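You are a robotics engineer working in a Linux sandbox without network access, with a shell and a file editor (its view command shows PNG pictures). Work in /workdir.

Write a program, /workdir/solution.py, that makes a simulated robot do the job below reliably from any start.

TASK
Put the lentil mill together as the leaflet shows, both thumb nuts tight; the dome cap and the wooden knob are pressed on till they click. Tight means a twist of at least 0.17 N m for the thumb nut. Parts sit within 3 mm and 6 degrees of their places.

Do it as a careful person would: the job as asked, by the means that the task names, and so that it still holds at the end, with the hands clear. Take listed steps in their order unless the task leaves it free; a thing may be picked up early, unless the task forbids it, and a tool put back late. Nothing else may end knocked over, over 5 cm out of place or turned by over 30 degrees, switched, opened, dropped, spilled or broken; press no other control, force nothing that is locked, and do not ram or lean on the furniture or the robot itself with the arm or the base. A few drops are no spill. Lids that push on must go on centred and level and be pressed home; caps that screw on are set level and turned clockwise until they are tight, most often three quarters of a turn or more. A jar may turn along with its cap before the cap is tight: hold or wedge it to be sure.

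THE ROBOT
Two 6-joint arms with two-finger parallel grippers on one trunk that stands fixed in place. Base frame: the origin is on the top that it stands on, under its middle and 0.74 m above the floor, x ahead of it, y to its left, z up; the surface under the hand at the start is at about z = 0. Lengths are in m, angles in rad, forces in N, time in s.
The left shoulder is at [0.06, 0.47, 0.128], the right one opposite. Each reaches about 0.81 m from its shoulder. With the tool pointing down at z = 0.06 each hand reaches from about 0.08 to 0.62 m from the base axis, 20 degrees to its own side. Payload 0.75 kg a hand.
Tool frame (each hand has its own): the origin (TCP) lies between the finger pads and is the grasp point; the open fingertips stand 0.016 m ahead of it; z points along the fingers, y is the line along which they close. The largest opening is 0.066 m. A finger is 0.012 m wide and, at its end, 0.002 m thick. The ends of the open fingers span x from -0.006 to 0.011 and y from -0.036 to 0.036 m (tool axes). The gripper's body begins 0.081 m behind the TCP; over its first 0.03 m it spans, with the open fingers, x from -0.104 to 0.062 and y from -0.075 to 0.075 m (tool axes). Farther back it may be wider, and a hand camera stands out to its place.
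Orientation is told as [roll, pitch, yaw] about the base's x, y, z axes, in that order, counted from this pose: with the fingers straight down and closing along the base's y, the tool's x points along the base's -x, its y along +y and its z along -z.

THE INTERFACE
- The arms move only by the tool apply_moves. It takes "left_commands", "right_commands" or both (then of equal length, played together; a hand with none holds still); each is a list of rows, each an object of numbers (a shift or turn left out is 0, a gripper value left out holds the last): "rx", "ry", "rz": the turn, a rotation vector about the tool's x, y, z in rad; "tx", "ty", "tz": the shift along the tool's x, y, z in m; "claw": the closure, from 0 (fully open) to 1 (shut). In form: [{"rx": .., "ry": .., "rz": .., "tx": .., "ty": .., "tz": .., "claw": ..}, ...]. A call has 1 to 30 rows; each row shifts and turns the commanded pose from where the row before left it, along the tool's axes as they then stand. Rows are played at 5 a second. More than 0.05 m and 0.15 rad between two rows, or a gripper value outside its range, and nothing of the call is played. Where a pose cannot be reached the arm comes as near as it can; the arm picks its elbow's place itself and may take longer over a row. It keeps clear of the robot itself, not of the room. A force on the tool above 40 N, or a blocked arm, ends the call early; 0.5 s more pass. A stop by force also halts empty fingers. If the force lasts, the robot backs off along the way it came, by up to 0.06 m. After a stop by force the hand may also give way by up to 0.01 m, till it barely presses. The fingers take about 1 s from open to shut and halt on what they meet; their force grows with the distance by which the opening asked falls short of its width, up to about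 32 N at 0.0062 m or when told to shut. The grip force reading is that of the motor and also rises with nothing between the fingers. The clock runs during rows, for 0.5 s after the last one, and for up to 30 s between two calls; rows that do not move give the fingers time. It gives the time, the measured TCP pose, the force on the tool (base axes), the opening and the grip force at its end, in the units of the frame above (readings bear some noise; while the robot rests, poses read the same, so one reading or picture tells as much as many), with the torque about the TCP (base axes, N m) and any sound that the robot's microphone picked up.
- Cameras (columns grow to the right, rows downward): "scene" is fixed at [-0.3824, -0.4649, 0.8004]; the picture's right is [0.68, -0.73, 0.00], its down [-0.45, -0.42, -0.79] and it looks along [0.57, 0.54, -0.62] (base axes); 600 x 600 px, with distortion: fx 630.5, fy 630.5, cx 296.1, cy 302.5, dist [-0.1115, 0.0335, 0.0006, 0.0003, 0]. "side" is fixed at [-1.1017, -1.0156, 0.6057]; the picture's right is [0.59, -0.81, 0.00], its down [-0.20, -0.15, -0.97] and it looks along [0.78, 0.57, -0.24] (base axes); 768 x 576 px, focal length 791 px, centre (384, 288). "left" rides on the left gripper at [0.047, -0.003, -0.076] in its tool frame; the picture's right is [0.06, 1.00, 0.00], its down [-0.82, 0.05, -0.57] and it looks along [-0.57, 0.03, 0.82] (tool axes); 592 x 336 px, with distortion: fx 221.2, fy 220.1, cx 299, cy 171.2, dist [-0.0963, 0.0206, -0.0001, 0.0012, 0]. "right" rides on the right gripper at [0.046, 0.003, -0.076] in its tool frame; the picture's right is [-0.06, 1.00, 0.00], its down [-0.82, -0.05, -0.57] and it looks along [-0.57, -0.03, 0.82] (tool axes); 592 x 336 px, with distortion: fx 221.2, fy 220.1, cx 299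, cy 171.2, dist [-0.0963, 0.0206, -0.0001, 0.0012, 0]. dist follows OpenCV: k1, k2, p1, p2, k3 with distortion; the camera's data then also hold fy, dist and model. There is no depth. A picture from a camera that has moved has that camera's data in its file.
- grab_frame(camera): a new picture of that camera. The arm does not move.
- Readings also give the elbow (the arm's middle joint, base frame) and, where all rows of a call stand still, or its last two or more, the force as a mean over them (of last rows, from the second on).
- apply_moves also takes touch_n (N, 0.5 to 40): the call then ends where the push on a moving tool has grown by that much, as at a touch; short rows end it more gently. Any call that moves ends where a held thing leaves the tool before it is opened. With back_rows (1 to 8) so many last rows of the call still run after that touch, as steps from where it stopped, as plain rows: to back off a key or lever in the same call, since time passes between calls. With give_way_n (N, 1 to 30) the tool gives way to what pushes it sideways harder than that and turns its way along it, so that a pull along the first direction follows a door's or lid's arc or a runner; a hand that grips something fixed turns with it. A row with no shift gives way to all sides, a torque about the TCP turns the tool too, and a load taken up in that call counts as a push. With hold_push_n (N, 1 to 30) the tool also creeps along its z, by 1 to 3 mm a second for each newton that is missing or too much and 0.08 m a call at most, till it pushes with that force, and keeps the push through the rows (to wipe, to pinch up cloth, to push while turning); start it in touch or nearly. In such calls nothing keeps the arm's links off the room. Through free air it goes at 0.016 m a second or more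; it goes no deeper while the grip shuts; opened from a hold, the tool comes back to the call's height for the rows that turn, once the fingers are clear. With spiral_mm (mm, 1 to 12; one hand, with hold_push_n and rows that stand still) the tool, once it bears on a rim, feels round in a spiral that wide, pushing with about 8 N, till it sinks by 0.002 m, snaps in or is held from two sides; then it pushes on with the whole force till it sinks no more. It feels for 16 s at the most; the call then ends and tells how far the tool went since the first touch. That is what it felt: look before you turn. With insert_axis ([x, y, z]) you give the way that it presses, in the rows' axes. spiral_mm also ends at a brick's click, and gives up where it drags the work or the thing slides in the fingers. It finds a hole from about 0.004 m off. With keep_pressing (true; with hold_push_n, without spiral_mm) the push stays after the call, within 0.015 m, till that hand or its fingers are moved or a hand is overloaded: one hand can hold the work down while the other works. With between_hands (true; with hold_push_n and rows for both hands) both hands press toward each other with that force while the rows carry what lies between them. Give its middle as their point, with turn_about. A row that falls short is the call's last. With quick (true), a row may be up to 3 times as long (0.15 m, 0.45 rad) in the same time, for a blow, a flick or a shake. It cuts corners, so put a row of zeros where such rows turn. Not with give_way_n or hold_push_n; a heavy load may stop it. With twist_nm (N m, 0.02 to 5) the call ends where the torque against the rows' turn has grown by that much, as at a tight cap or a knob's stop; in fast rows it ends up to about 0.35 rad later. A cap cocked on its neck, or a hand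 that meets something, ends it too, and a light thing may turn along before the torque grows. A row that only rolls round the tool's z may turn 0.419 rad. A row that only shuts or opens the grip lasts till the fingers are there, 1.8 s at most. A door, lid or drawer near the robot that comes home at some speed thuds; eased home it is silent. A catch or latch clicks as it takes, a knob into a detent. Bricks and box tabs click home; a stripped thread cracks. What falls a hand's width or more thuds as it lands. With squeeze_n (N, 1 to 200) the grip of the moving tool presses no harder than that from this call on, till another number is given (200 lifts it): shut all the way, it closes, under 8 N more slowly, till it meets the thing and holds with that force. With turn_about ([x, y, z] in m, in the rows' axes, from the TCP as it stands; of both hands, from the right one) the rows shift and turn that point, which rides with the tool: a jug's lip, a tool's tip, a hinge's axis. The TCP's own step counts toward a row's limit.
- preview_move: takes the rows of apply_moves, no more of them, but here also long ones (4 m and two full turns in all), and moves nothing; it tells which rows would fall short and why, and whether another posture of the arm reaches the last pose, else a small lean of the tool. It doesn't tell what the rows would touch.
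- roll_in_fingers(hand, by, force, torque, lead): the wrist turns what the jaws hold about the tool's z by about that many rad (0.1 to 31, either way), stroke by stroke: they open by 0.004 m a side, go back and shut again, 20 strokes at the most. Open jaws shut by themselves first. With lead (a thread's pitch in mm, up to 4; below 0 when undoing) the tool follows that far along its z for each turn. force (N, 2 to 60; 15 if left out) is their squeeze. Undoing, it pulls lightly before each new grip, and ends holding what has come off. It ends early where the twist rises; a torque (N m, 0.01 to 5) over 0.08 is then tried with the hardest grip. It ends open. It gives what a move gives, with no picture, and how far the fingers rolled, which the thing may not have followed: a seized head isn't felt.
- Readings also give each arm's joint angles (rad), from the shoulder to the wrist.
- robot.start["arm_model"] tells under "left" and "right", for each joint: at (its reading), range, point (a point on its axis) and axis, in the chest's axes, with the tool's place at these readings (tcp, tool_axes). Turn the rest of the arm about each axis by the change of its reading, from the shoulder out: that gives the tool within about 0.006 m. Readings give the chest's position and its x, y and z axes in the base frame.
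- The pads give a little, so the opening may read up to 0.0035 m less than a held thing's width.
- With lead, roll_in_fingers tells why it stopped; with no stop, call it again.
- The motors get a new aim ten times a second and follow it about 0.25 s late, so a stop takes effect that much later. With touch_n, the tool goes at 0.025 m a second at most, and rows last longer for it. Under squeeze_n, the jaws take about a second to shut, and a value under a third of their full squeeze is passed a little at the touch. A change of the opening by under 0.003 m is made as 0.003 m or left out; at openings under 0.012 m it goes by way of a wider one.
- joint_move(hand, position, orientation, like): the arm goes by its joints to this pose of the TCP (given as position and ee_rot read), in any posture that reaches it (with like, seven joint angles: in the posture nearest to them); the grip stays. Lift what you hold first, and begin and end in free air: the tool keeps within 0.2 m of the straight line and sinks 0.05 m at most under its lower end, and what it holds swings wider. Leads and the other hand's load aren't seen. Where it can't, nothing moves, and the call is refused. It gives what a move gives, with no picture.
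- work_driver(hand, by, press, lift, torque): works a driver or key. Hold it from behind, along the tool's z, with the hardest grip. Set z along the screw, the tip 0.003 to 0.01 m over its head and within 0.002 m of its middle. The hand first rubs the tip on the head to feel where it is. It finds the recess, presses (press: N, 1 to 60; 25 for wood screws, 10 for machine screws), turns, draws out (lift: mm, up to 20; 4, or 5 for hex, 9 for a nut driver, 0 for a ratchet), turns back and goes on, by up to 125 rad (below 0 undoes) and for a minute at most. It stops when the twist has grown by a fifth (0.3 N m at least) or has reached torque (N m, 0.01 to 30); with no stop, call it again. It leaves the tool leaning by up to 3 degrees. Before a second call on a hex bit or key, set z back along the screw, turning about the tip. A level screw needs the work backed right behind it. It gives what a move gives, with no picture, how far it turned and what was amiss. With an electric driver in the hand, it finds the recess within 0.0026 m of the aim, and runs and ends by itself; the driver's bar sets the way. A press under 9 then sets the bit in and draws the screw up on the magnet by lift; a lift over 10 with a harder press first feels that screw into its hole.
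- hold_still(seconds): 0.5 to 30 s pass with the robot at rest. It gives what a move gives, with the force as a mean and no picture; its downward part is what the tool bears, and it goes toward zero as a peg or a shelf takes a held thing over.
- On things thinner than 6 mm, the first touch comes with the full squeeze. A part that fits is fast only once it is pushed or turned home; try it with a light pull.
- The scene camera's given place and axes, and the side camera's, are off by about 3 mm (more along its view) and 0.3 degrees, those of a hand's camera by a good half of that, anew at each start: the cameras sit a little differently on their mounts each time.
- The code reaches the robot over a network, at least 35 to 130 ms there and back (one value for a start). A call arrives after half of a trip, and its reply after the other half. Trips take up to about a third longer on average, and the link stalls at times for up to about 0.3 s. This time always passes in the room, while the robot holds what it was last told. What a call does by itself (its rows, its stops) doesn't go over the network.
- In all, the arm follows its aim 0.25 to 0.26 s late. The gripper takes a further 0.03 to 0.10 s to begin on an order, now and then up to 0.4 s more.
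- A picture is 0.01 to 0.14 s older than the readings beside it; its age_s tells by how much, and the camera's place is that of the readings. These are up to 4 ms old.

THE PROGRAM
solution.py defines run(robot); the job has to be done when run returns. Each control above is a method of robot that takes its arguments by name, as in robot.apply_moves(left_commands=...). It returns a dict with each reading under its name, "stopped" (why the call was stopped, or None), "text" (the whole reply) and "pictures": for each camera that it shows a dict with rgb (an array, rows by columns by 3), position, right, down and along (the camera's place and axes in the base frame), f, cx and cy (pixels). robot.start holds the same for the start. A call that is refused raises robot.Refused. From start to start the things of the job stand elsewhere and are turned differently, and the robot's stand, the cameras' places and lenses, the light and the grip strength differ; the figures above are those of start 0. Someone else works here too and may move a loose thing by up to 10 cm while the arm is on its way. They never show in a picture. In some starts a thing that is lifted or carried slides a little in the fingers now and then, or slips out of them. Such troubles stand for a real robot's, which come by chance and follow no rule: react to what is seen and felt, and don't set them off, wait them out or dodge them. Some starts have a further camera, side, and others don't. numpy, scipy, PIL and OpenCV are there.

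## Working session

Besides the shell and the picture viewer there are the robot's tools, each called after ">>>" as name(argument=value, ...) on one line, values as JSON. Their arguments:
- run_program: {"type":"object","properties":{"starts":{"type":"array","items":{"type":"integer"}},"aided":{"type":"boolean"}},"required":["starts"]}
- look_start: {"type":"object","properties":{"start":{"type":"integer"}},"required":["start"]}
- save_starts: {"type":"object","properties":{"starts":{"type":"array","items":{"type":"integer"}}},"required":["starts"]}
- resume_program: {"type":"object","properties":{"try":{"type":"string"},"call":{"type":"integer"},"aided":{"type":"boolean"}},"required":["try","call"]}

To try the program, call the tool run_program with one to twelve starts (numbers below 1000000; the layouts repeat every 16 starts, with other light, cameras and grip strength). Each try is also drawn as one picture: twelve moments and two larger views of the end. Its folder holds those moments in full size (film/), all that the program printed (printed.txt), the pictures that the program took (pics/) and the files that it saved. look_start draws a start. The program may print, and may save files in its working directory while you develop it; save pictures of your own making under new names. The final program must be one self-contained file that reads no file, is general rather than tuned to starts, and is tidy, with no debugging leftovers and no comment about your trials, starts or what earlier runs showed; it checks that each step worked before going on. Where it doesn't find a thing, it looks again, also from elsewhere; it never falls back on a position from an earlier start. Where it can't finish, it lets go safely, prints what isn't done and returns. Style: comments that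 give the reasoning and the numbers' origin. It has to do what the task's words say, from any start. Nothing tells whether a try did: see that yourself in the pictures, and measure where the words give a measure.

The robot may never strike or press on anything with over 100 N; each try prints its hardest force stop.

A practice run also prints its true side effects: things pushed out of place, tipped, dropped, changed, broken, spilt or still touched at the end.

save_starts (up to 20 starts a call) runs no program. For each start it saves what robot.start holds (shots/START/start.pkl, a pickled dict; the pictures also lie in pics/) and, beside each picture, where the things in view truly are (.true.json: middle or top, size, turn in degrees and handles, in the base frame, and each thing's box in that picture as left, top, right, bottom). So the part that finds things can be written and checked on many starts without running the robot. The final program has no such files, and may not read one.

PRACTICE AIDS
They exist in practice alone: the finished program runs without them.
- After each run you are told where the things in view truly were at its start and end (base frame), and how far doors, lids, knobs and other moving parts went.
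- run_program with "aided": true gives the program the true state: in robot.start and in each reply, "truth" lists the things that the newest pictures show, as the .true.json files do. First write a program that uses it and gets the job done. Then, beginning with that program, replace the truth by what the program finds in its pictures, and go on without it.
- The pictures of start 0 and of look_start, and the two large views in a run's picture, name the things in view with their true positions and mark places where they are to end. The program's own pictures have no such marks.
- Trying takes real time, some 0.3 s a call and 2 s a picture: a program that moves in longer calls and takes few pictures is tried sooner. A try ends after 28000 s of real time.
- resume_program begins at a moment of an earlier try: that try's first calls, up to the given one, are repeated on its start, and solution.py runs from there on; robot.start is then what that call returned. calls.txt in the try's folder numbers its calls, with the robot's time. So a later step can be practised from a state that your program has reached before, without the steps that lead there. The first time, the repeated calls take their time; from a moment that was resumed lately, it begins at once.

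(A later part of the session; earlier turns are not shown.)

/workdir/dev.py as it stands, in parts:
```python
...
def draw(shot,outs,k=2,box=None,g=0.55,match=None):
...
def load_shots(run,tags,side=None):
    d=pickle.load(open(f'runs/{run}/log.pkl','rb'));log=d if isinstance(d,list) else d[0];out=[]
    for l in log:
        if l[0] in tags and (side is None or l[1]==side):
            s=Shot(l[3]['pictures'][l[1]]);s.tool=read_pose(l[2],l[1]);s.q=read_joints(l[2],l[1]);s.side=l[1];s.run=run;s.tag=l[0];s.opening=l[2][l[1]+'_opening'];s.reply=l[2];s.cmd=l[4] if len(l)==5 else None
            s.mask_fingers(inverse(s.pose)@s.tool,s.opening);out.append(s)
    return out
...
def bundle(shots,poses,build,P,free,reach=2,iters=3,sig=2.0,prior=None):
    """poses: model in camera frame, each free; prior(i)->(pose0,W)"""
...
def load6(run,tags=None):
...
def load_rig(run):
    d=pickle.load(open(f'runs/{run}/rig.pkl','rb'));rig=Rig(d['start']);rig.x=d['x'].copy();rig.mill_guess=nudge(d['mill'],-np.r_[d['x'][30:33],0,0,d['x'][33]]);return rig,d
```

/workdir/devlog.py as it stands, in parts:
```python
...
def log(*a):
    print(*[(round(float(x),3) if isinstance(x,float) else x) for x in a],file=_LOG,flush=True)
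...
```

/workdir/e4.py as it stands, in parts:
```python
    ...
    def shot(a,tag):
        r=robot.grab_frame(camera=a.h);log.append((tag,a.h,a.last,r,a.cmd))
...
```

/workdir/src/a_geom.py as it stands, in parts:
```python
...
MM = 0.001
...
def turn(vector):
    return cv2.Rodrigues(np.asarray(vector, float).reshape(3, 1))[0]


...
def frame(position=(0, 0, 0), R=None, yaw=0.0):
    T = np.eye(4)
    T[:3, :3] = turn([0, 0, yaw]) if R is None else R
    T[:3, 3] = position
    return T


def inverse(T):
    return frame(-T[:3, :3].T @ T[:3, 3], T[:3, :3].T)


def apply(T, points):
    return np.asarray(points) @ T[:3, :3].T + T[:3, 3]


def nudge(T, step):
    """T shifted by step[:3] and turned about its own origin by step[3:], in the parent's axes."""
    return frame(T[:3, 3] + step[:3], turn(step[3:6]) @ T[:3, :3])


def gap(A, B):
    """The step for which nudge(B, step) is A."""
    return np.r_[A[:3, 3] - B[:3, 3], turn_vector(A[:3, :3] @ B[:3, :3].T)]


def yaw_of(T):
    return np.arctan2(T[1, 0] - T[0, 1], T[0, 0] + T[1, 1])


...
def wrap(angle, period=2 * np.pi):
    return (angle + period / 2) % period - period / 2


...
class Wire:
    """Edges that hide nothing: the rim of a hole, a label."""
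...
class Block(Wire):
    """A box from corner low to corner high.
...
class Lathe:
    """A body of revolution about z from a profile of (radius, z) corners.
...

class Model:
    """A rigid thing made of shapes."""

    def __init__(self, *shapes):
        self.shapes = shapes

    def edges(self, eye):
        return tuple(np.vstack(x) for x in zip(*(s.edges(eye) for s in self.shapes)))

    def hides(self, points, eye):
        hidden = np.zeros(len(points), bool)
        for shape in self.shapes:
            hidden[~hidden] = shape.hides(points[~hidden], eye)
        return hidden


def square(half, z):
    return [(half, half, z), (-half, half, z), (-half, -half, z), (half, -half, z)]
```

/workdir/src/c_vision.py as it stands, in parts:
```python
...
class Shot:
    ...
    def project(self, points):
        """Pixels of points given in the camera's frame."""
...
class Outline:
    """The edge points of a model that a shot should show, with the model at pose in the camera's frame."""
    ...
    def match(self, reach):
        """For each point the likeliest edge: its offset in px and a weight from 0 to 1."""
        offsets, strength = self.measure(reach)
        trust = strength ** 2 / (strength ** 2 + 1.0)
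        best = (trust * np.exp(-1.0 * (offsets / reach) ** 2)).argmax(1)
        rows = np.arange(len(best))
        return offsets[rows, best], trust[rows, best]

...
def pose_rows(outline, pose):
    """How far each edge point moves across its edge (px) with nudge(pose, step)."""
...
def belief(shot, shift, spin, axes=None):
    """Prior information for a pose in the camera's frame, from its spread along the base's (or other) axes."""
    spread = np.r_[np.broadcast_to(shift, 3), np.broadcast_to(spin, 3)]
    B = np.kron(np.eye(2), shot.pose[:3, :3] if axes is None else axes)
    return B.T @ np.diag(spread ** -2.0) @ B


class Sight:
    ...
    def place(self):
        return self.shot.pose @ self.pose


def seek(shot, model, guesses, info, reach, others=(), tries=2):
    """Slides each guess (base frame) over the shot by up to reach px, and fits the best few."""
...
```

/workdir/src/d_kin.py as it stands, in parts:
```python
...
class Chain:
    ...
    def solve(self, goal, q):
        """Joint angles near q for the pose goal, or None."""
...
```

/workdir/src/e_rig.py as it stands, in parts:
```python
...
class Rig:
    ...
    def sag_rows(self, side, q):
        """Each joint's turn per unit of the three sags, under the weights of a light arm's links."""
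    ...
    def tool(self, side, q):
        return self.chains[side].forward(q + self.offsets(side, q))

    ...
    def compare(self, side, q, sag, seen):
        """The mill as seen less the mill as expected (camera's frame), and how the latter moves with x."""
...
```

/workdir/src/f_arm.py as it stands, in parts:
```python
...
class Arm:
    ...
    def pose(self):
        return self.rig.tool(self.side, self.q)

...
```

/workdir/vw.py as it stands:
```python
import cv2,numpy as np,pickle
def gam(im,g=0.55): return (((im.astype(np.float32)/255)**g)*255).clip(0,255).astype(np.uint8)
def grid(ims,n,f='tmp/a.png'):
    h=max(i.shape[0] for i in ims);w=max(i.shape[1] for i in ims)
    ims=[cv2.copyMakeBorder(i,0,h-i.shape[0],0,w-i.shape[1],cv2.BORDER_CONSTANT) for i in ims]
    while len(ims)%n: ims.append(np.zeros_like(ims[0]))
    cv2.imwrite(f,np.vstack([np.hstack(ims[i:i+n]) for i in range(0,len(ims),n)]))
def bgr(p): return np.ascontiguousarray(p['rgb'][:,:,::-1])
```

View /workdir/tmp/a.png

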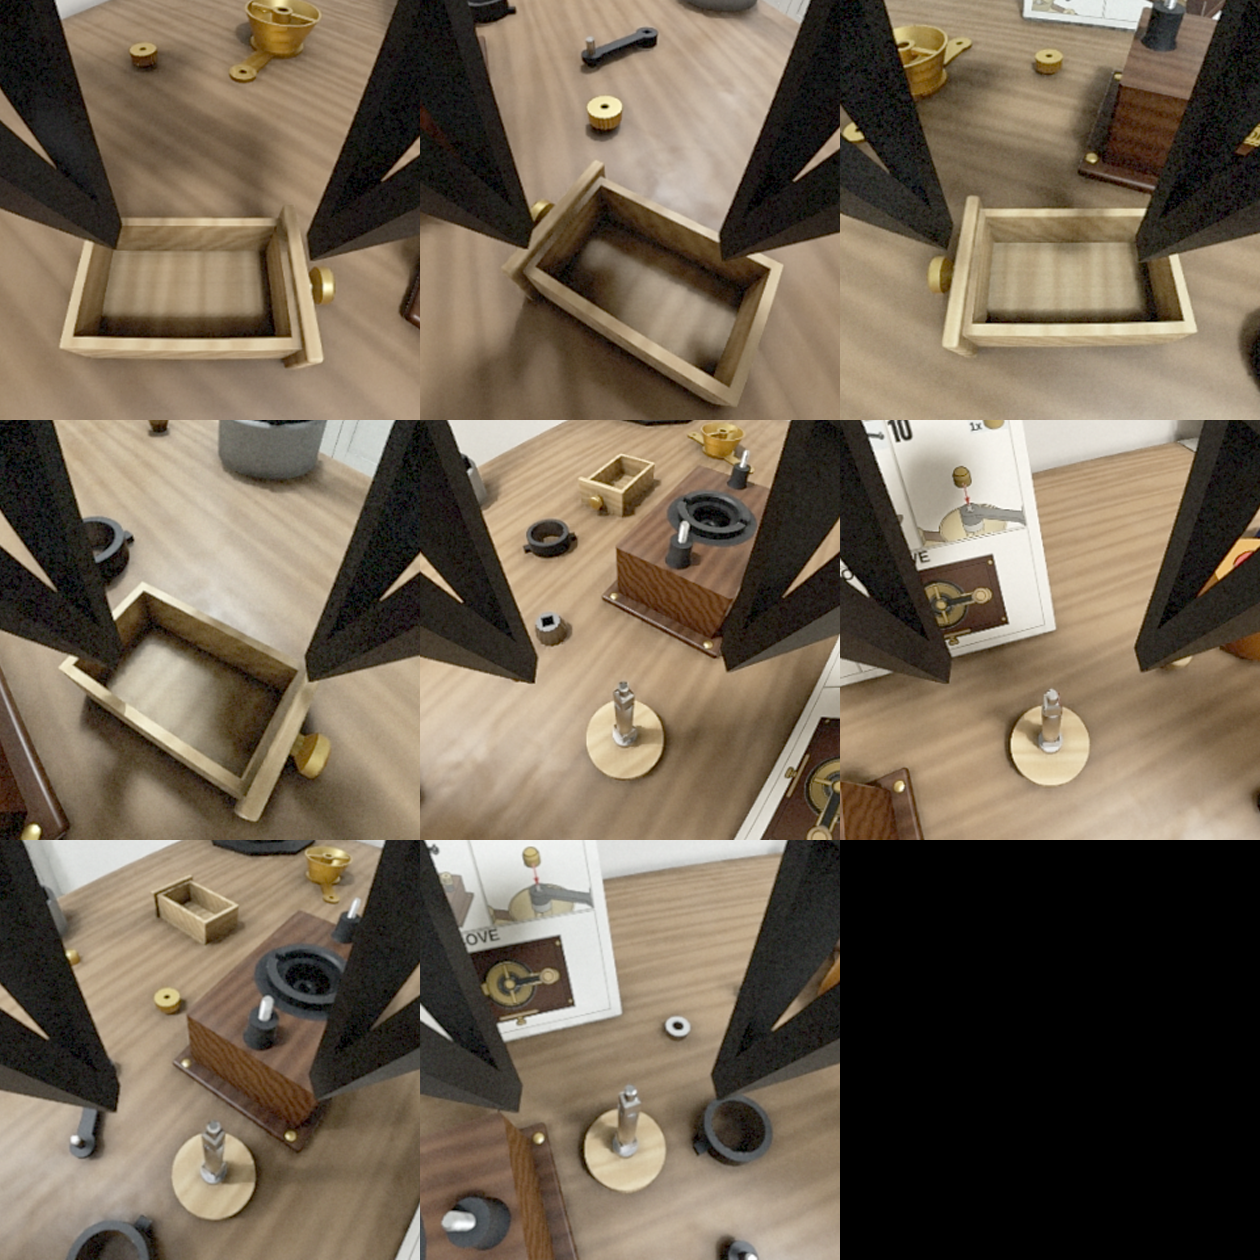

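```bash
cd /workdir && python - <<'EOF'
s=open('src/a_geom.py').read()
s=s.replace('''class Model:
''','''class Plate(Wire):
    """A flat bar along x, from bar[0] to bar[1] and bar[2] to either side, with discs (x, radius) on it."""

    def __init__(self, bar, discs, low, high, pitch=1.5, bore=0.0):
        self.bar, self.discs, self.bore = np.array(bar) * MM, np.array(discs) * MM, bore * MM
        self.low, self.high = low * MM, high * MM
        shapes = [Wire([(bar[i], side * bar[2], z) for i, side in ((0, -1), (1, -1), (1, 1), (0, 1))], pitch=pitch)
                  for z in (low, high)]
        shapes += [Lathe([(r, low), (r, high)], pitch=pitch, place=frame((x * MM, 0, 0))) for x, r in discs]
        self.points, self.tangents = np.vstack([s.points for s in shapes]), np.vstack([s.tangents for s in shapes])

    def covers(self, points, margin):
        x, y = points[..., 0], points[..., 1]
        inside = (x > self.bar[0] + margin) & (x < self.bar[1] - margin) & (np.abs(y) < self.bar[2] - margin)
        for centre, radius in self.discs:
            inside |= np.hypot(x - centre, y) < radius - margin
        return inside & (np.hypot(x, y) > self.bore + margin)

    def edges(self, eye):
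        return self.points, self.tangents * ~self.covers(self.points, 0.05 * MM)[:, None]

    def hides(self, points, eye):
        ray = eye - points
        levels = np.linspace(self.low, self.high, 5)[1:, None]
        s = (levels - points[:, 2]) / (ray[:, 2] + 1e-12)
        return (self.covers(points + s[..., None] * ray, 0.05 * MM) & (s > 1e-4) & (s < 1)).any(0)


class Model:
''')
open('src/a_geom.py','w').write(s)
EOF
cat > pm.py <<'EOF'
from dev import *
class A(dict): __getattr__=dict.__getitem__
def hopper(P):
    p=A(P)
    return Model(Lathe([(p.r0,p.t),(p.r1,p.z1),(p.R,p.H),(p.Ri,p.H),(p.r1i,p.z1),(p.ri,p.zi),(p.ri,0)],rims=[0,2,3,5],pitch=2),
      Plate((-p.E,p.E,p.w),[(-p.E,p.re),(0,p.rf),(p.E,p.re)],0,p.t,2,bore=p.ri),
      Lathe([(p.rh,p.zh0),(p.rh,p.zh),(p.hh,p.zh),(p.hh,p.zh0)],rims=[0,1,2]),
      *[Lathe([(p.he,p.t),(p.he,0)],rims=[0],place=frame((k*p.E*MM,0,0))) for k in(-1,1)],
      Block((-p.ws,p.rh,p.zs0),(p.ws,30,p.zs),2,skip=('-y','+y')),Block((-p.ws,-30,p.zs0),(p.ws,-p.rh,p.zs),2,skip=('-y','+y')))
def cone(P):
    p=A(P);return Model(Lathe([(p.R,0),(p.Rm,p.zm),(p.r,p.H),(0,p.H)],rims=[0,2]),Wire(square(p.h,p.H),pitch=1))
def ring(P):
    p=A(P);return Model(Lathe([(p.R,0),(p.R,p.H),(p.ri,p.H),(p.rb,0)],rims=[0,1,2,3]),*[Block((a,-p.w,p.z0),(b,p.w,p.z1),1.2,skip=(k,)) for a,b,k in((p.R,p.L,'-x'),(-p.L,-p.R,'+x'))])
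def tube(P):
    p=A(P);return Model(Lathe([(p.R,0),(p.R,p.H),(p.h,p.H),(p.h,0)],rims=[0,1,2],pitch=1))
def cap(P):
    p=A(P);return Model(Lathe([(p.R0,0),(p.R,p.z1),(p.r2,p.z2),(p.r3,p.z3),(p.r4,p.z4),(0,p.H)],rims=[0],pitch=0.5))
def knob(P):
    p=A(P);return Model(Lathe([(p.r0,0),(p.r1,p.z1),(p.r2,p.z2),(p.r3,p.z3),(p.r4,p.z4),(p.r5,p.H),(0,p.H)],rims=[0,2,3,5],pitch=1))
def crank(P):
    p=A(P);return Model(Plate((0,p.L,p.w),[(0,p.R),(p.L,p.r)],0,p.t),Wire(square(p.h,p.t),pitch=1),Lathe([(p.rp,p.t),(p.rp,p.H-p.c),(p.rp-p.c,p.H),(0,p.H)],rims=[0,2],pitch=1,place=frame((p.L*MM,0,0))))
def drawer(P):
    p=A(P);return Model(Block((0,-p.w,0),(p.L,-p.w+p.t,p.H),skip=('+y','-x','+x')),Block((0,p.w-p.t,0),(p.L,p.w,p.H),skip=('-y','-x','+x')),Block((p.L-p.t,-p.w,0),(p.L,p.w,p.H),skip=('-x',)),
      Wire([(p.f,-p.w+p.t,p.H),(p.L-p.t,-p.w+p.t,p.H),(p.L-p.t,p.w-p.t,p.H),(p.f,p.w-p.t,p.H)],pitch=3),
      Block((-p.T,-p.W,0),(0,p.W,p.Hp)),
      Lathe([(p.rk,p.k0),(p.rk,p.k1),(0,p.k1)],place=frame((0,0,p.zk*MM),turn((0,-np.pi/2,0)))))
PARTS={'hopper':(hopper,dict(r0=21,t=3,r1=22,z1=12,R=35.5,H=36,Ri=33,r1i=19.5,ri=18,zi=6,E=70,w=8,re=11,rf=26,rh=9,zh0=24,zh=34,hh=5.3,he=3.6,ws=2.5,zs0=28,zs=33),0,[0]),
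 'cone burr':(cone,dict(R=14.3,Rm=12.5,zm=10,r=9.8,H=20,h=5.3),0,[0]),
 'ring burr':(ring,dict(R=23.5,H=20,ri=19,rb=16,w=4,z0=0,z1=6,L=31),0,[90]),
 'spacer collar':(tube,dict(R=10.2,H=10,h=5.3),0,[0]),
 'thumb nut':(tube,dict(R=11.7,H=15,h=3),0,[0]),
 'dome cap':(cap,dict(R0=8.5,R=8.5,z1=7,r2=7.8,z2=10,r3=6,z3=12.5,r4=3.3,z4=14,H=14.5),0,[0]),
 'wooden knob':(knob,dict(r0=7,r1=8.5,z1=6,r2=13,z2=17,r3=13.3,z3=21,r4=11.5,z4=25.5,r5=8,H=29),0,[0]),
 'mill crank':(crank,dict(L=64,w=6,R=10.5,r=8.5,t=9,h=3.7,rp=3.2,H=25,c=0.7),-31,[0,180]),
 'flour drawer':(drawer,dict(w=28,L=86,t=4,H=30,f=4,T=6,W=33,Hp=37,rk=9,k0=18,k1=25,zk=18),-30.5,[90,-90])}
RUNS=[f'006_start{s}' for s in(0,2,5,7,8,12)]
def gather(name,P=None):
    build,P0,dx,yaws=PARTS[name];M=build(P or P0);out=[]
    for run in RUNS:
        rig,d=load_rig(run)
        for s in load6(run,[name]):
            rig.place(s);t=s.truth
            G=[frame([*t['centre'][:2],0],yaw=np.radians(t['yaw']+y))@frame((dx*MM,0,0)) for y in yaws]
            g=seek(s,M,G,belief(s,(0.01,0.01,0.003),(0.01,0.01,0.05)),14)
            if g: g.guess=min(G,key=lambda x:np.linalg.norm(gap(x,g.place)[3:]));g.yaw=np.degrees(wrap(yaw_of(g.place)-np.radians(t['yaw'])));out.append(g)
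    return out
def show(S,poses,M,W,n=4,idx=None,size=390):
    ims=[]
    for i in idx or np.linspace(0,len(S)-1,2*n).astype(int):
        o=Outline(S[i],M,poses[i]);c=(o.pixels.max(0)+o.pixels.min(0))/2
        ims.append(draw(S[i],[o],size/W,(c[0],c[1],W,W),match=2))
    return ims
if __name__=='__main__':
    ims=[]
    for name,W,fixed in eval(sys.argv[1]):
        build,P,dx,_=PARTS[name]
        try: P={**P,**json.load(open('tmp/P_'+name+'.json'))} if len(sys.argv)>2 else P
        except FileNotFoundError: pass
        for rep in range(2):
            G=gather(name,P);G=[g for g in G if g.score>0.6*np.median([g.score for g in G])]
            S=[g.shot for g in G];pr=[(inverse(g.shot.pose)@g.guess,belief(g.shot,(0.003,0.003,0.0012),(0.006,0.006,0.05))) for g in G]
            P,poses,sd=bundle(S,[g.pose for g in G],build,P,[k for k in P if k not in fixed.split()],reach=3-rep,iters=3,sig=1.5,prior=lambda i:pr[i])
        json.dump(P,open('tmp/P_'+name+'.json','w'))
        E=np.array([gap(s.pose@p,g.guess) for s,p,g in zip(S,poses,G)])*1000
        print(name,len(G),'score',np.mean([g.score for g in G]).round(2),'yaw',np.median([g.yaw for g in G]).round(),'err',E.mean(0)[:3].round(1),E.std(0)[:3].round(1));print('  ',' '.join(f'{k}={v:.2f}'+(f'({sd[k]:.2f})' if k in sd and sd[k]>0.15 else '') for k,v in P.items()))
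        ims+=show(S,poses,build(P),W,2)
    grid(ims,4)
EOF
time python pm.py "[('hopper',260,'E'),('flour drawer',280,''),('mill crank',170,''),('ring burr',130,'')]"
```

```text
hopper 18 score 0.57 yaw 1.0 err [-2.3 -0.1  1. ] [3.5 1.8 1.3]
   r0=22.31(0.25) t=3.72(0.19) r1=22.21(0.82) z1=11.83(1.31) R=36.13 H=36.01(0.18) Ri=33.93 r1i=19.50(1.50) ri=18.85 zi=4.08(0.29) E=70.00 w=8.73 re=11.36 rf=26.98(0.15) rh=9.60 zh0=26.12(0.26) zh=35.94(0.19) hh=5.40 he=3.33 ws=2.50 zs0=31.04(0.27) zs=34.40(0.20)
flour drawer 19 score 0.54 yaw 90.0 err [-1.7 -0.8  0. ] [2.8 2.  1. ]
   w=28.39 L=86.89(0.22) t=4.25 H=31.00(0.26) f=4.07 T=5.39 W=33.26 Hp=38.09(0.28) rk=8.61 k0=17.94 k1=24.50 zk=19.33(0.33)
mill crank 21 score 0.59 yaw 0.0 err [-0.9 -0.   0.1] [2.3 1.1 1.3]
   L=65.25(0.15) w=5.65 R=10.77 r=8.50(1.50) t=9.41(0.17) h=3.82 rp=3.25 H=23.64(0.22) c=0.77
ring burr 16 score 0.66 yaw 90.0 err [-0.8  0.9  0.1] [2.9 3.5 1.5]
   R=24.29 H=19.09 ri=19.19 rb=15.73 w=4.07 z0=-0.52(0.39) z1=5.62(0.23) L=31.52
real	0m10.119s
user	0m10.044s
sys	0m0.232s
```

View /workdir/tmp/a.png

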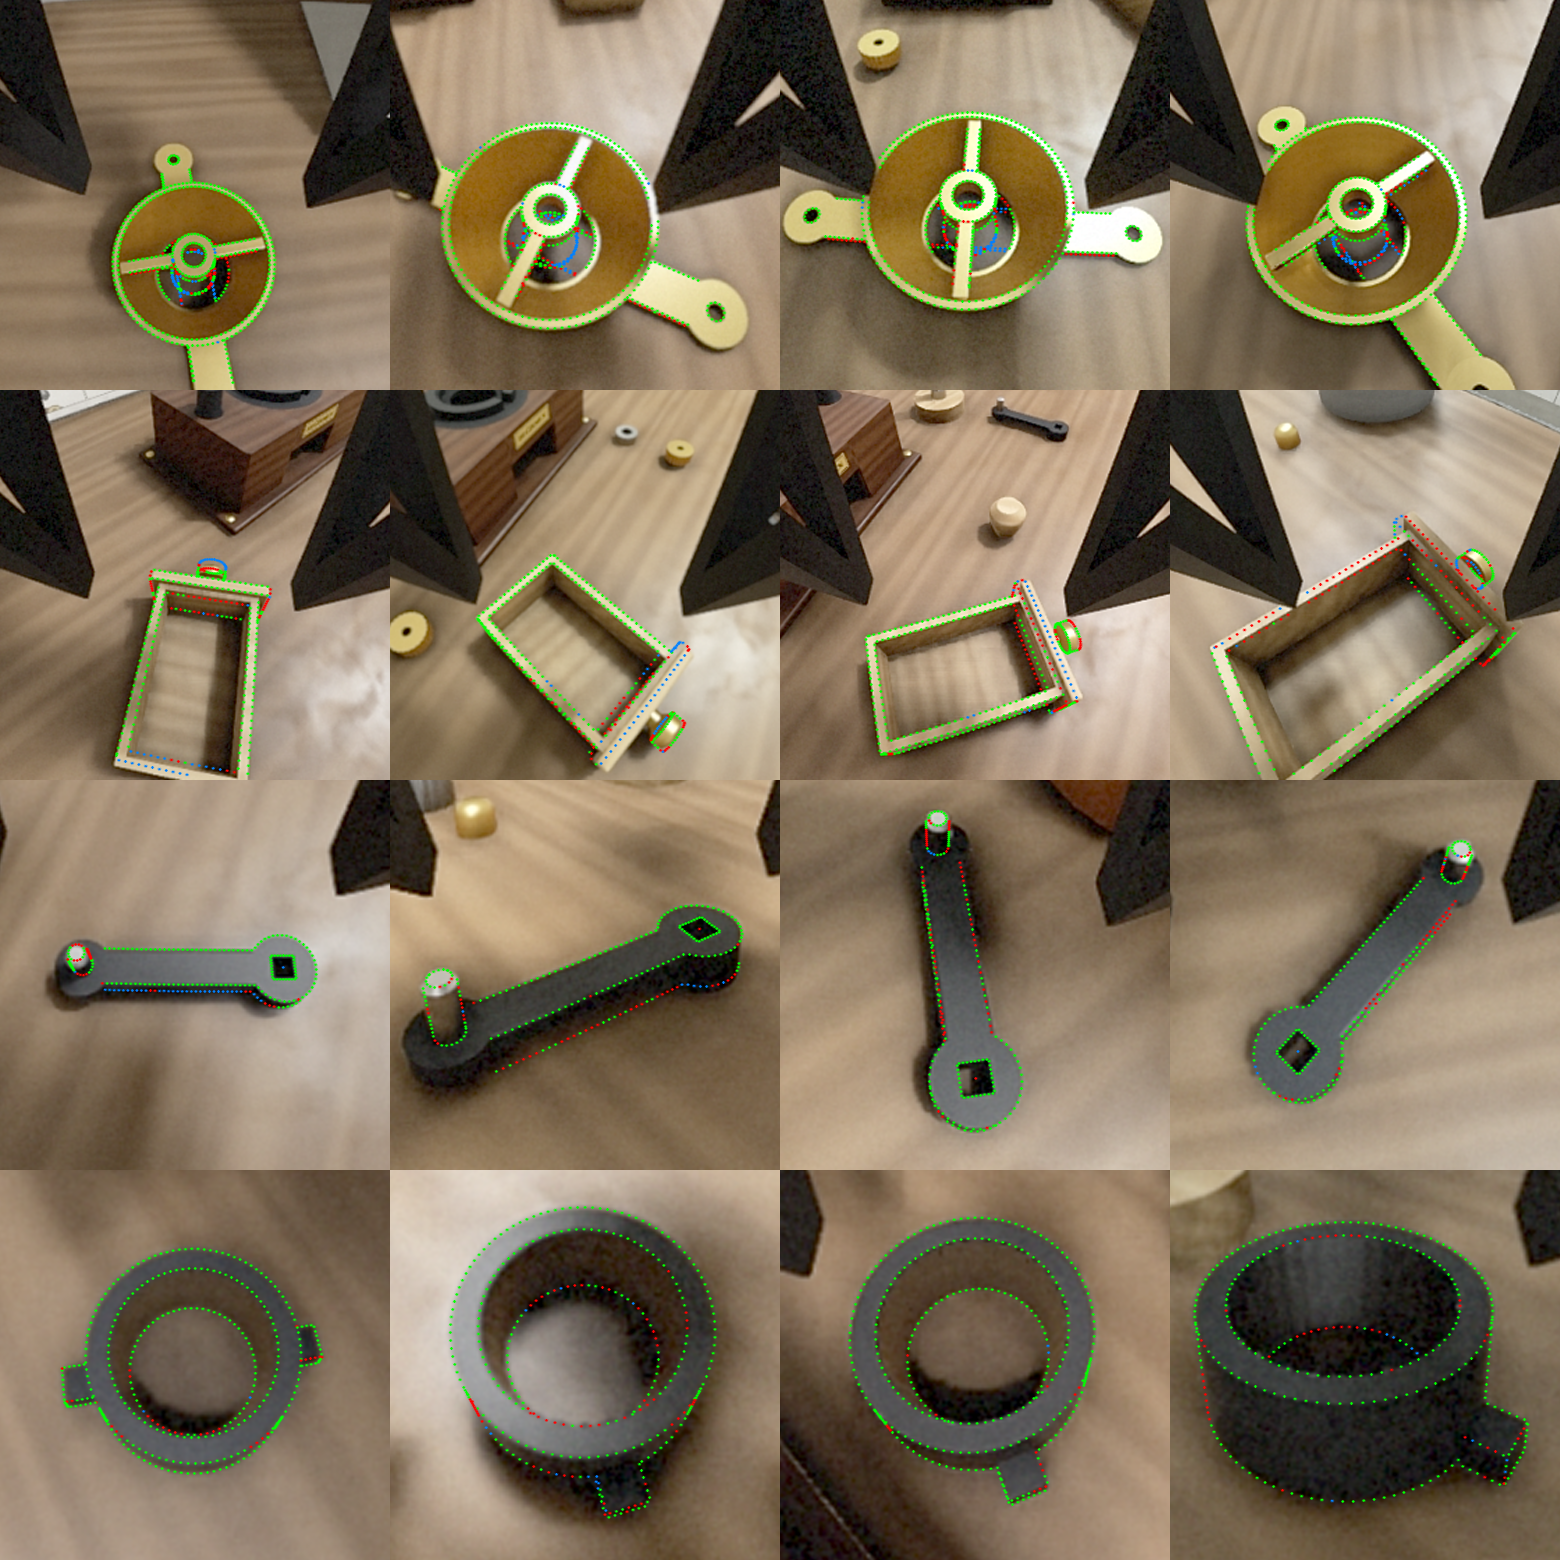

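```bash
cd /workdir && python - <<'EOF'
s=open('src/a_geom.py').read()
s=s.replace('''        shapes += [Lathe([(r, low), (r, high)], pitch=pitch, place=frame((x * MM, 0, 0))) for x, r in discs]
        self.points, self.tangents = np.vstack([s.points for s in shapes]), np.vstack([s.tangents for s in shapes])
''','''        for x, radius in discs:
            shapes.append(Lathe([(radius, low), (radius, high)], pitch=pitch))
            shapes[-1].points += (x * MM, 0, 0)
        self.points, self.tangents = np.vstack([s.points for s in shapes]), np.vstack([s.tangents for s in shapes])
''')
s=s.replace("        return inside & (np.hypot(x, y) > self.bore + margin)\n","        return inside\n")
s=s.replace("        return (self.covers(points + s[..., None] * ray, 0.05 * MM) & (s > 1e-4) & (s < 1)).any(0)\n","        crossed = (self.covers(points + s[..., None] * ray, 0.05 * MM) & (s > 1e-4) & (s < 1)).any(0)\n        return crossed & (np.hypot(*points.T[:2]) >= self.bore)\n")
open('src/a_geom.py','w').write(s)
s=open('pm.py').read()
s=s.replace("bore=p.ri)","bore=p.ri+0.5)").replace("(0.003,0.003,0.0012),(0.006,0.006,0.05)","(0.004,0.004,0.004 if fixed else 0.001),(0.008,0.008,0.05)")
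s=s.replace("Block((-p.T,-p.W,0),(0,p.W,p.Hp))","Block((-p.T,-p.W,p.zp),(0,p.W,p.Hp))").replace("w=28,L=86","zp=0,w=28,L=86.5").replace("k1=25","k1=24.5").replace("dict(R=23.5","dict(R=23.7").replace("(-p.E,p.E,p.w)","(-p.E,p.E,p.w)")
s=s.replace("Lathe([(p.rk,p.k0),(p.rk,p.k1),(0,p.k1)],","Lathe([(p.rs,p.T),(p.rs,p.k0),(p.rk,p.k0),(p.rk,p.k1),(0,p.k1)],rims=[2,3],").replace("rk=9,k0=18","rs=4,rk=9,k0=16")
open('pm.py','w').write(s)
EOF
time python pm.py "[('hopper',260,'E re r1i z1'),('flour drawer',280,'L H'),('mill crank',170,'L'),('ring burr',130,'L z0')]"; python - <<'EOF'
import cv2
a=cv2.imread('/workdir/tmp/a.png');cv2.imwrite('/workdir/tmp/a.png',a[:780])
EOF
```

```text
hopper 21 score 0.51 yaw 0.0 err [-2.7  0.1  3.3] [3.3 2.  2.9]
   r0=21.14(0.22) t=1.61(0.17) r1=21.77(0.30) z1=12.00 R=35.19 H=34.31(0.17) Ri=33.04 r1i=19.50 ri=18.38 zi=3.27(0.24) E=70.00 w=8.73 re=11.00 rf=25.88 rh=9.47 zh0=24.39(0.26) zh=33.64(0.18) hh=5.30 he=3.25 ws=2.46 zs0=28.75(0.26) zs=32.31(0.20)
flour drawer 19 score 0.55 yaw 90.0 err [-2.1 -0.1  0.8] [2.7 2.4 3.1]
   zp=0.01(0.40) w=28.22 L=86.50 t=4.25 H=30.00 f=3.94 T=5.32 W=32.96 Hp=38.91(0.18) rs=4.35 rk=8.48 k0=15.54 k1=24.09(0.17) zk=18.63(0.23)
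mill crank 21 score 0.58 yaw 0.0 err [-1.  -0.2  3. ] [2.1 1.  1.4]
   L=64.00 w=5.53 R=10.56 r=8.90 t=9.07(0.16) h=3.75 rp=3.23 H=22.84(0.21) c=0.88
ring burr 16 score 0.66 yaw 90.0 err [-1.1  0.9  2.2] [2.8 3.5 1.5]
   R=23.92 H=18.87(0.15) ri=18.91 rb=15.51 w=4.03 z0=0.00 z1=5.74(0.22) L=31.00
real	0m8.834s
user	0m8.847s
sys	0m0.156s
```

View /workdir/tmp/a.png

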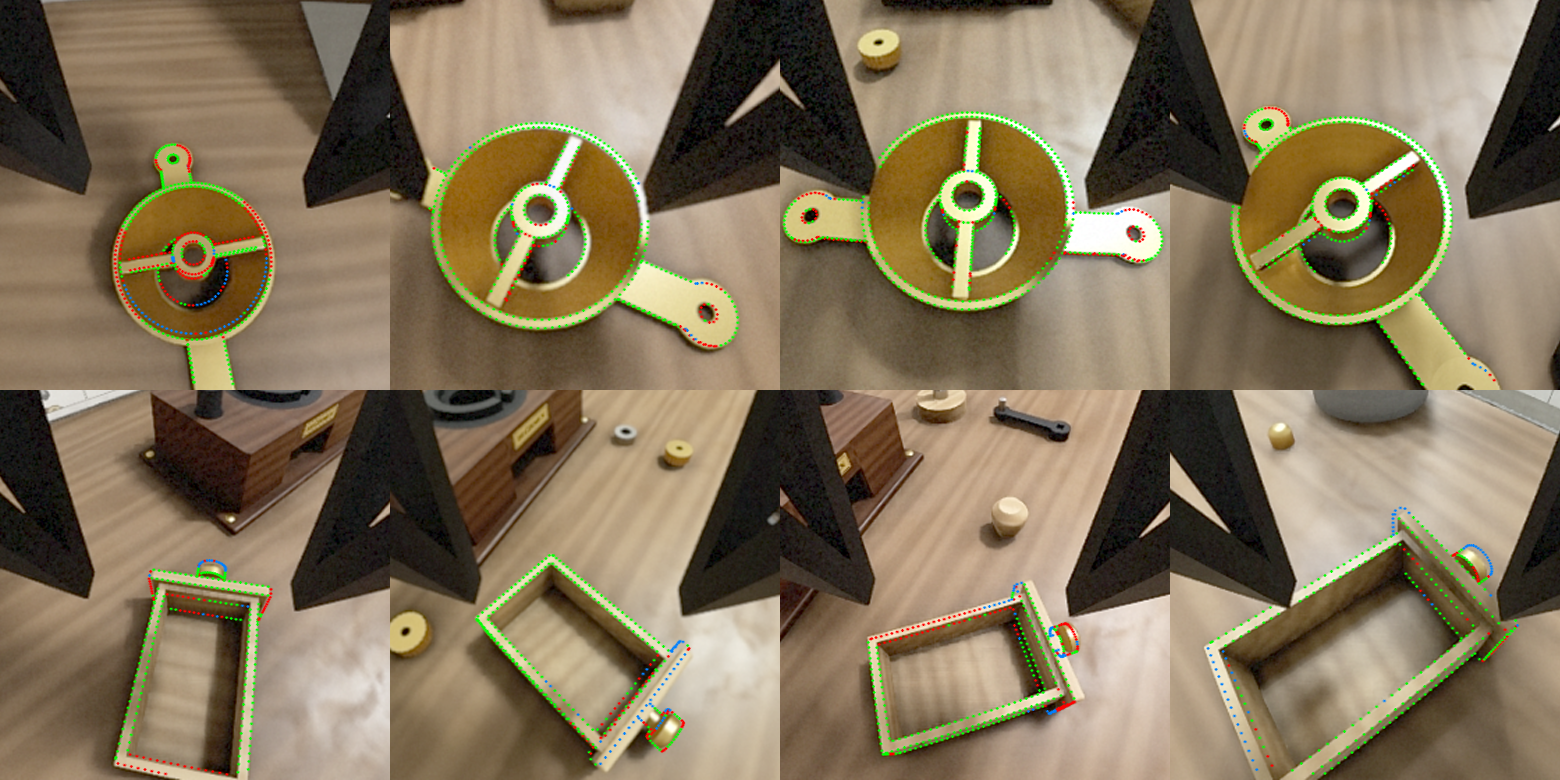

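```bash
cd /workdir && cat > big.py <<'EOF'
from pm import *
def mill(P):
    p=A(P);D=p.D
    sh=[Block((-p.bx,-p.by,p.zp),(p.bx,p.by,D),skip=('-z',),bore=20),Block((-p.px,-p.py,0),(p.px,p.py,p.zp),skip=('+z',),pitch=6),
      Lathe([(p.rf,D+p.tf),(p.rt,D+p.tf),(p.rt,D-20)],rims=[0,1],pitch=2.5),
      Lathe([(p.rso,D),(p.rso,D+p.hs),(p.rsi,D+p.hs),(p.rsi,D)],rims=[1,2],slot=5,pitch=2.5),
      Lathe([(p.rb,D-p.db),(p.hb,D-p.db)]),
      Wire([(-p.bx-0.3,y,D-z) for y,z in((p.ly,p.l0),(p.ly,p.l1),(-p.ly,p.l1),(-p.ly,p.l0))],pitch=2.5),
      Wire([(-p.bx,y,z) for y,z in((p.oy,p.zp),(p.oy,p.oz),(-p.oy,p.oz),(-p.oy,p.zp))],False,2.5)]
    for side in(-1,1):
        sh.append(Lathe([(p.p0,D),(p.p1,D+4),(p.p2,D+p.hp),(p.rs,D+p.hp),(p.rs,D+p.hst),(0,D+p.hst)],rims=[0,2,4],place=frame((0,side*p.E*MM,0))))
        sh+=[Wire([(e*32.6,side*p.n,D+p.hs),(e*25.6,side*p.n,D+p.hs)],False) for e in(-1,1)]
    return Model(*sh)
def block(P):
    p=A(P);return Model(Lathe([(p.R,0),(p.R,p.H),(0,p.H)],rims=[0,1],pitch=2))
PARTS['mill']=(mill,dict(D=65,bx=52,by=85,zp=8,px=62,py=97,rf=42,tf=0,rt=17.8,rso=33,rsi=26.05,hs=8,rb=9,hb=5.3,db=10,ly=22.2,l0=16.5,l1=4,oy=31,oz=40.7,p0=10.9,p1=8.85,p2=8.9,hp=20,rs=3,hst=34.8,E=70,n=5),0,[0])
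PARTS['spindle']=(block,dict(R=27,H=17),0,[0])
PARTS['hopper'][1].update(E=69,re=12,t=2.5,w=8.7,R=35.5,Ri=33.3,rh=9.5,he=3.3,zh=35,zs=33.5,zs0=30,zi=3.5,ri=18.5)
PARTS['mill crank'][1].update(r=9,H=24,w=5.5);PARTS['ring burr'][1].update(R=24,rb=15.5);PARTS['flour drawer']=PARTS['flour drawer'][:3]+([90],);PARTS['mill crank']=PARTS['mill crank'][:3]+([0],)
FIX={'hopper':'r1i z1','ring burr':'z0','flour drawer':'zp','mill':'tf','dome cap':'z1 z2 z3 z4','wooden knob':'z1','cone burr':'zm'}
if __name__=='__main__':
  try: st=pickle.load(open('tmp/big.pkl','rb'))
  except FileNotFoundError: st=None
  Ps={n:{**v[1],**(st['P'].get(n,{}) if st else {})} for n,v in PARTS.items()};P0={n:dict(v[1]) for n,v in PARTS.items()}
  dims=[(n,k) for n in PARTS for k in Ps[n] if k not in FIX.get(n,'').split()];nd=len(dims);R=[]
  for i,run in enumerate(RUNS):
    rig,d=load_rig(run);objs=[['mill',frame(rig.mill[:3,3]*[1,1,0],yaw=yaw_of(rig.mill)),None]]
    for t in d['truth']:
        if t['name'] in PARTS:
            b=PARTS[t['name']];G=frame([*t['centre'][:2],0],yaw=np.radians(t['yaw']+b[3][0]))@frame((b[2]*MM,0,0));objs.append([t['name'],G,G])
    if st: rig.x=st['x'][i];[o.__setitem__(1,g) for o,g in zip(objs,st['G'][i])]
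    S=[s for s in load6(run) if s.side];seen={}
    for s in S:
        s.stray=np.zeros(6);s.fields={};s.skip=set()
        for n in('hopper','flour drawer'):
            if seen.get(n): s.skip.add(n)
            if s.tag==n and abs(s.tool[2,2])<0.95: s.skip.add(n);seen[n]=1
    R.append((rig,objs,S))
  for it,reach in enumerate(eval(sys.argv[1])):
    Ms={n:PARTS[n][0](Ps[n]) for n in PARTS};Md={(n,k):PARTS[n][0]({**Ps[n],k:Ps[n][k]+1e-3}) for n,k in dims}
    N=nd+sum(30+3*len(r[1]) for r in R);H=np.zeros((N,N));g=np.zeros(N);at=nd;back=[];stat={}
    for j,(n,k) in enumerate(dims): H[j,j]+=1/1.5**2;g[j]-=(Ps[n][k]-P0[n][k])/1.5**2
    for rig,objs,S in R:
        sl=np.r_[np.arange(nd),at+np.arange(30+3*len(objs))];m=len(sl);h=np.zeros((m,m));b=np.zeros(m)
        h[nd:nd+30,nd:nd+30]+=np.diag(rig.SPREAD[:30]**-2.0);b[nd:nd+30]-=rig.x[:30]/rig.SPREAD[:30]**2
        for j,(n,G,G0) in enumerate(objs):
            c=nd+30+3*j;w=np.array([1e2,1e2,1.]) if G0 is None else np.array([0.35e-3,0.35e-3,0.01 if n not in('spindle','dome cap','wooden knob','thumb nut','spacer collar') else 1e-3])**-2
            if n in('flour drawer','mill crank'): w[:2]/=4
            h[c:c+3,c:c+3]+=np.diag(w)
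            if G0 is not None: b[c:c+3]-=w*gap(G,G0)[[0,1,5]]
        for s in S:
            rig.place(s);s.pose=s.pose@nudge(np.eye(4),s.stray);sag=rig.sag_rows(s.side,s.q);rows=[];ds=[];ws=[];cam=inverse(s.pose);keepg=rig.mill_guess,rig.x[30:].copy()
            for j,(n,G,G0) in enumerate(objs):
                pose=cam@G
                if n in s.skip or pose[2,3]<0.03 or np.linalg.norm(pose[:3,3])>(0.5 if n=='mill' else 0.3): continue
                oth=[(Ms['mill'],cam@objs[0][1])] if j else []
                if reach>2:
                    e=seek(s,Ms[n],[G],belief(s,0.003,0.01),8,oth)
                    if not e or e.score<0.4 or e.count<30: continue
                    o=Outline(s,Ms[n],e.pose,oth);d,w=o.match(2);J=pose_rows(o,e.pose);w=w/(1+(d/0.7)**2)**2;d=d+J@gap(e.pose,pose);pose=e.pose
                else:
                    o=Outline(s,Ms[n],pose,oth)
                    if len(o.points)<30: continue
                    d,w=o.match(reach);sc=np.mean(w*np.exp(-(d/0.7)**2));stat.setdefault(n,[]).append(sc)
                    if sc<0.25: continue
                    J=pose_rows(o,pose);w=w/(1+(d/0.7)**2)**2
                rig.mill_guess=G;rig.x[30:]=0;_,Jx=rig.compare(s.side,s.q,sag,pose);K=np.zeros((len(d),m+6));K[:,nd:nd+30]=J@Jx[:,:30];K[:,nd+30+3*j:nd+33+3*j]=J@Jx[:,[30,31,33]]
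                K[:,m:]=J@-np.block([[np.eye(3),np.cross(np.eye(3),pose[:3,3]).T],[np.zeros((3,3)),np.eye(3)]])
                eye=inverse(pose)[:3,3];n0=len(Ms[n].edges(eye)[0])
                for c,key in enumerate(dims):
                    if key[0]==n:
                        e=Md[key].edges(eye)[0]
                        if len(e)==n0: v=((s.project(apply(pose,e[o.index]))-o.pixels)*o.normals).sum(1)/1e-3;K[:,c]=v*(np.abs(v)<30)
                rows.append(K);ds.append(d);ws.append(w)
            rig.mill_guess,rig.x[30:]=keepg
            if not rows: continue
            K=np.vstack(rows);d=np.concatenate(ds);w=np.concatenate(ws);F=K.T@(K*w[:,None]);f=K.T@(w*d);W=np.r_[[0.3e-3]*3,[0.0015]*3]**-2
            Ai=np.linalg.inv(F[m:,m:]+np.diag(W));c=f[m:]-W*s.stray;B=F[m:,:m];h+=F[:m,:m]-B.T@Ai@B;b+=f[:m]-B.T@Ai@c;back.append((s,sl,Ai,B,c))
        H[np.ix_(sl,sl)]+=h;g[sl]+=b;at+=30+3*len(objs)
    x=np.linalg.solve(H,g);at=nd
    for j,(n,k) in enumerate(dims): Ps[n][k]=float(Ps[n][k]+x[j])
    for rig,objs,S in R:
        rig.x[:30]+=x[at:at+30];at+=30
        for o in objs: o[1]=nudge(o[1],np.r_[x[at:at+2],0,0,0,x[at+2]]);at+=3
    for s,sl,Ai,B,c in back: s.stray=s.stray+Ai@(c-B@x[sl])
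    print(it,'max dim step',np.abs(x[:nd]).max().round(2),'stray',(np.std([b[0].stray for b in back],0)*1000).round(2),{n[:6]:round(float(np.mean(v)),2) for n,v in stat.items()},flush=True)
  sd=dict(zip(dims,np.sqrt(np.diag(np.linalg.inv(H)))))
  for n in PARTS: print(n,' '.join(f'{k}={v:.2f}'+(f'({sd[n,k]:.1f})' if sd.get((n,k),0)>0.2 else '') for k,v in Ps[n].items()))
  for rig,objs,S in R: print(np.degrees(rig.x[:6]).round(1),(rig.x[6:12]*1e3).round(1),np.degrees(rig.x[12:15]).round(2),'|',np.degrees(rig.x[15:21]).round(1),(rig.x[21:27]*1e3).round(1))
  pickle.dump(dict(P=Ps,x=[r[0].x for r in R],G=[[o[1] for o in r[1]] for r in R],names=[[o[0] for o in r[1]] for r in R],stray=[[s.stray for s in r[2]] for r in R]),open('tmp/big.pkl','wb'))
EOF
rm -f tmp/big.pkl; time python big.py "(3,3,2,2,2,2)"
```

```text
0 max dim step 1.5 stray [0.45 0.46 0.39 1.85 1.96 1.71] {}
1 max dim step 1.09 stray [0.48 0.5  0.44 1.78 1.98 1.73] {}
2 max dim step 0.37 stray [0.39 0.42 0.35 1.52 1.57 1.16] {'mill': 0.63, 'flour ': 0.51, 'spindl': 0.67, 'ring b': 0.66, 'mill c': 0.58, 'wooden': 0.51, 'thumb ': 0.63, 'hopper': 0.71, 'cone b': 0.66, 'dome c': 0.39, 'spacer': 0.74}
3 max dim step 0.35 stray [0.37 0.4  0.33 1.44 1.5  1.06] {'mill': 0.63, 'flour ': 0.53, 'spindl': 0.7, 'ring b': 0.66, 'mill c': 0.6, 'wooden': 0.52, 'thumb ': 0.63, 'hopper': 0.72, 'cone b': 0.7, 'dome c': 0.48, 'spacer': 0.75}
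4 max dim step 0.44 stray [0.36 0.38 0.31 1.4  1.48 0.98] {'mill': 0.64, 'flour ': 0.54, 'spindl': 0.7, 'ring b': 0.66, 'mill c': 0.6, 'wooden': 0.53, 'thumb ': 0.63, 'hopper': 0.72, 'cone b': 0.73, 'dome c': 0.52, 'spacer': 0.75}
5 max dim step 0.65 stray [0.36 0.38 0.31 1.39 1.48 0.96] {'mill': 0.64, 'flour ': 0.55, 'spindl': 0.7, 'ring b': 0.66, 'mill c': 0.6, 'wooden': 0.53, 'thumb ': 0.63, 'hopper': 0.72, 'cone b': 0.74, 'dome c': 0.53, 'spacer': 0.75}
hopper r0=22.62(0.3) t=3.25 r1=22.06(0.6) z1=12.00 R=36.19 H=35.53 Ri=33.99 r1i=19.50 ri=18.91 zi=3.09(0.3) E=70.35 w=8.90 re=12.13 rf=27.05 rh=9.62 zh0=25.78(0.2) zh=35.56 hh=5.40 he=3.35 ws=2.50 zs0=32.70(0.3) zs=34.03
cone burr R=14.30 Rm=14.01 zm=10.00 r=10.24 H=19.68 h=5.21
ring burr R=23.93 H=19.44 ri=18.88 rb=15.68 w=3.96 z0=0.00 z1=6.42 L=31.01
spacer collar R=10.58 H=9.28 h=5.10
thumb nut R=11.85 H=14.51 h=2.86
dome cap R0=8.44 R=8.52 z1=7.00 r2=8.36 z2=10.00 r3=5.75 z3=12.50 r4=3.72(0.3) z4=14.00 H=14.50(1.5)
wooden knob r0=8.21 r1=10.26 z1=6.00 r2=13.08 z2=14.73 r3=13.38 z3=21.05 r4=12.57(0.3) z4=23.28(0.4) r5=8.03 H=28.86
mill crank L=63.99 w=5.44 R=10.51 r=8.90 t=11.12 h=3.72 rp=3.39 H=24.59 c=1.09
flour drawer zp=0.00 w=28.14 L=87.30 t=4.23 H=31.43 f=3.74 T=5.61 W=32.66 Hp=37.42 rs=4.52 rk=8.41 k0=15.09 k1=22.07 zk=18.70
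mill D=65.53 bx=51.99 by=84.95 zp=8.00(1.5) px=61.41 py=97.37 rf=41.90 tf=0.00 rt=17.79 rso=32.99 rsi=26.01 hs=7.99 rb=8.99 hb=5.28 db=10.02 ly=22.24 l0=16.41 l1=3.86 oy=30.96 oz=41.31 p0=10.75 p1=8.74 p2=8.91 hp=20.26 rs=3.01 hst=34.81 E=69.96 n=4.95
spindle R=27.04 H=16.63
[-0.9 -0.2 -0.1  1.9  0.3  1.1] [0.1 0.  7.1 1.1 1.9 2.1] [-0.03 -0.05 -0.02] | [ 0.   0.3 -0.3 -0.8  0.7  1.3] [-0.3  0.7  0.1  1.6  0.7 -0.5]
[-0.4  0.5 -0.4  0.3  1.3  1.4] [-0.5  0.3  0.2 -1.  -0.9  0.3] [-0.18 -0.12  0.  ] | [ 1.3  1.8 -1.3 -4.1  0.8  4. ] [-1.5  0.7 -4.5  0.6  1.2 -1.9]
[-1.4  0.3 -0.2  2.3  1.2 -0. ] [-0.8  1.1 -7.4 -0.6  0.9 -1.1] [-0.14 -0.01 -0.01] | [-1.1 -1.7  0.7  3.2  0.   1.1] [ 1.9 -0.1  9.9  0.5  1.5  1.7]
[-0.4 -0.7  0.5  1.4 -1.  -3.3] [ 0.8 -0.3  8.   1.3 -0.2  0.8] [-0.01 -0.08  0.02] | [ 1.1  0.5 -0.4 -3.   0.  -4.3] [-0.1 -0.3  0.9  0.1  1.9  0.3]
[-1.6  1.   0.2  1.6  1.7  4.3] [-1.3 -2.8 -2.7  0.6 -0.5 -3.2] [-0.17 -0.16 -0.02] | [ 1.6 -1.2  1.3 -2.1 -3.4 -0.4] [ 1.1 -0.2 -3.8  0.7 -0.2  4. ]
[-1.9 -1.3  1.   5.4 -0.9 -2.5] [ 1.3 -1.2  8.5 -2.3 -1.3  2. ] [ 0.04 -0.27  0.02] | [-0.  -2.   1.7  1.1 -2.4  2.7] [ 2.3 -1.3  3.4 -3.   0.9  3. ]
real	1m16.398s
user	2m27.049s
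sys	0m1.313s
```

```bash
cd /workdir && cat > t3.py <<'EOF'
from dev import *
d=pickle.load(open('runs/003_start1/log.pkl','rb'));log=d if isinstance(d,list) else d[0]
print([(l[0],l[1]) for l in log if 'spin' in l[0]])
S=load_shots('003_start1',[l[0] for l in log if 'spin' in l[0]])
T=json.load(open(glob.glob('shots/1/pics/*scene.true.json')[0]));T=T if isinstance(T,list) else T['things'];t=[t for t in T if t['name']=='spindle'][0];print(t)
ims=[]
for s in S:
    c=s.project(apply(inverse(s.pose),np.array(t['centre'])));print(c,np.linalg.norm(s.pose[:3,3]-t['centre']),s.pose[2,3])
    ims.append(draw(s,[],3,(c[0],c[1],130,260),g=0.7))
grid(ims[-4:],4)
EOF
python t3.py
```

```text
[('spindle', 'right'), ('spindle', 'right'), ('spindle', 'right'), ('spindle', 'right'), ('spindle', 'right'), ('spindle', 'right')]
{'name': 'spindle', 'centre': [0.416, -0.093, 0.059], 'size': [0.016, 0.016, 0.108], 'yaw': -100.0, 'tilt': 0, 'foot_top_z': [0.005, 0.113], 'box': [440, 320, 458, 378]}
[301.095  96.244] 0.16318826550950286 0.2156
[301.549  98.84 ] 0.16237392031973608 0.2142
[300.043 100.672] 0.16247661370178787 0.214
[301.575 124.121] 0.1460594399551087 0.1512
[302.326 160.952] 0.12839493759490675 0.1201
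[303.569 200.627] 0.11783403583006057 0.0956
```

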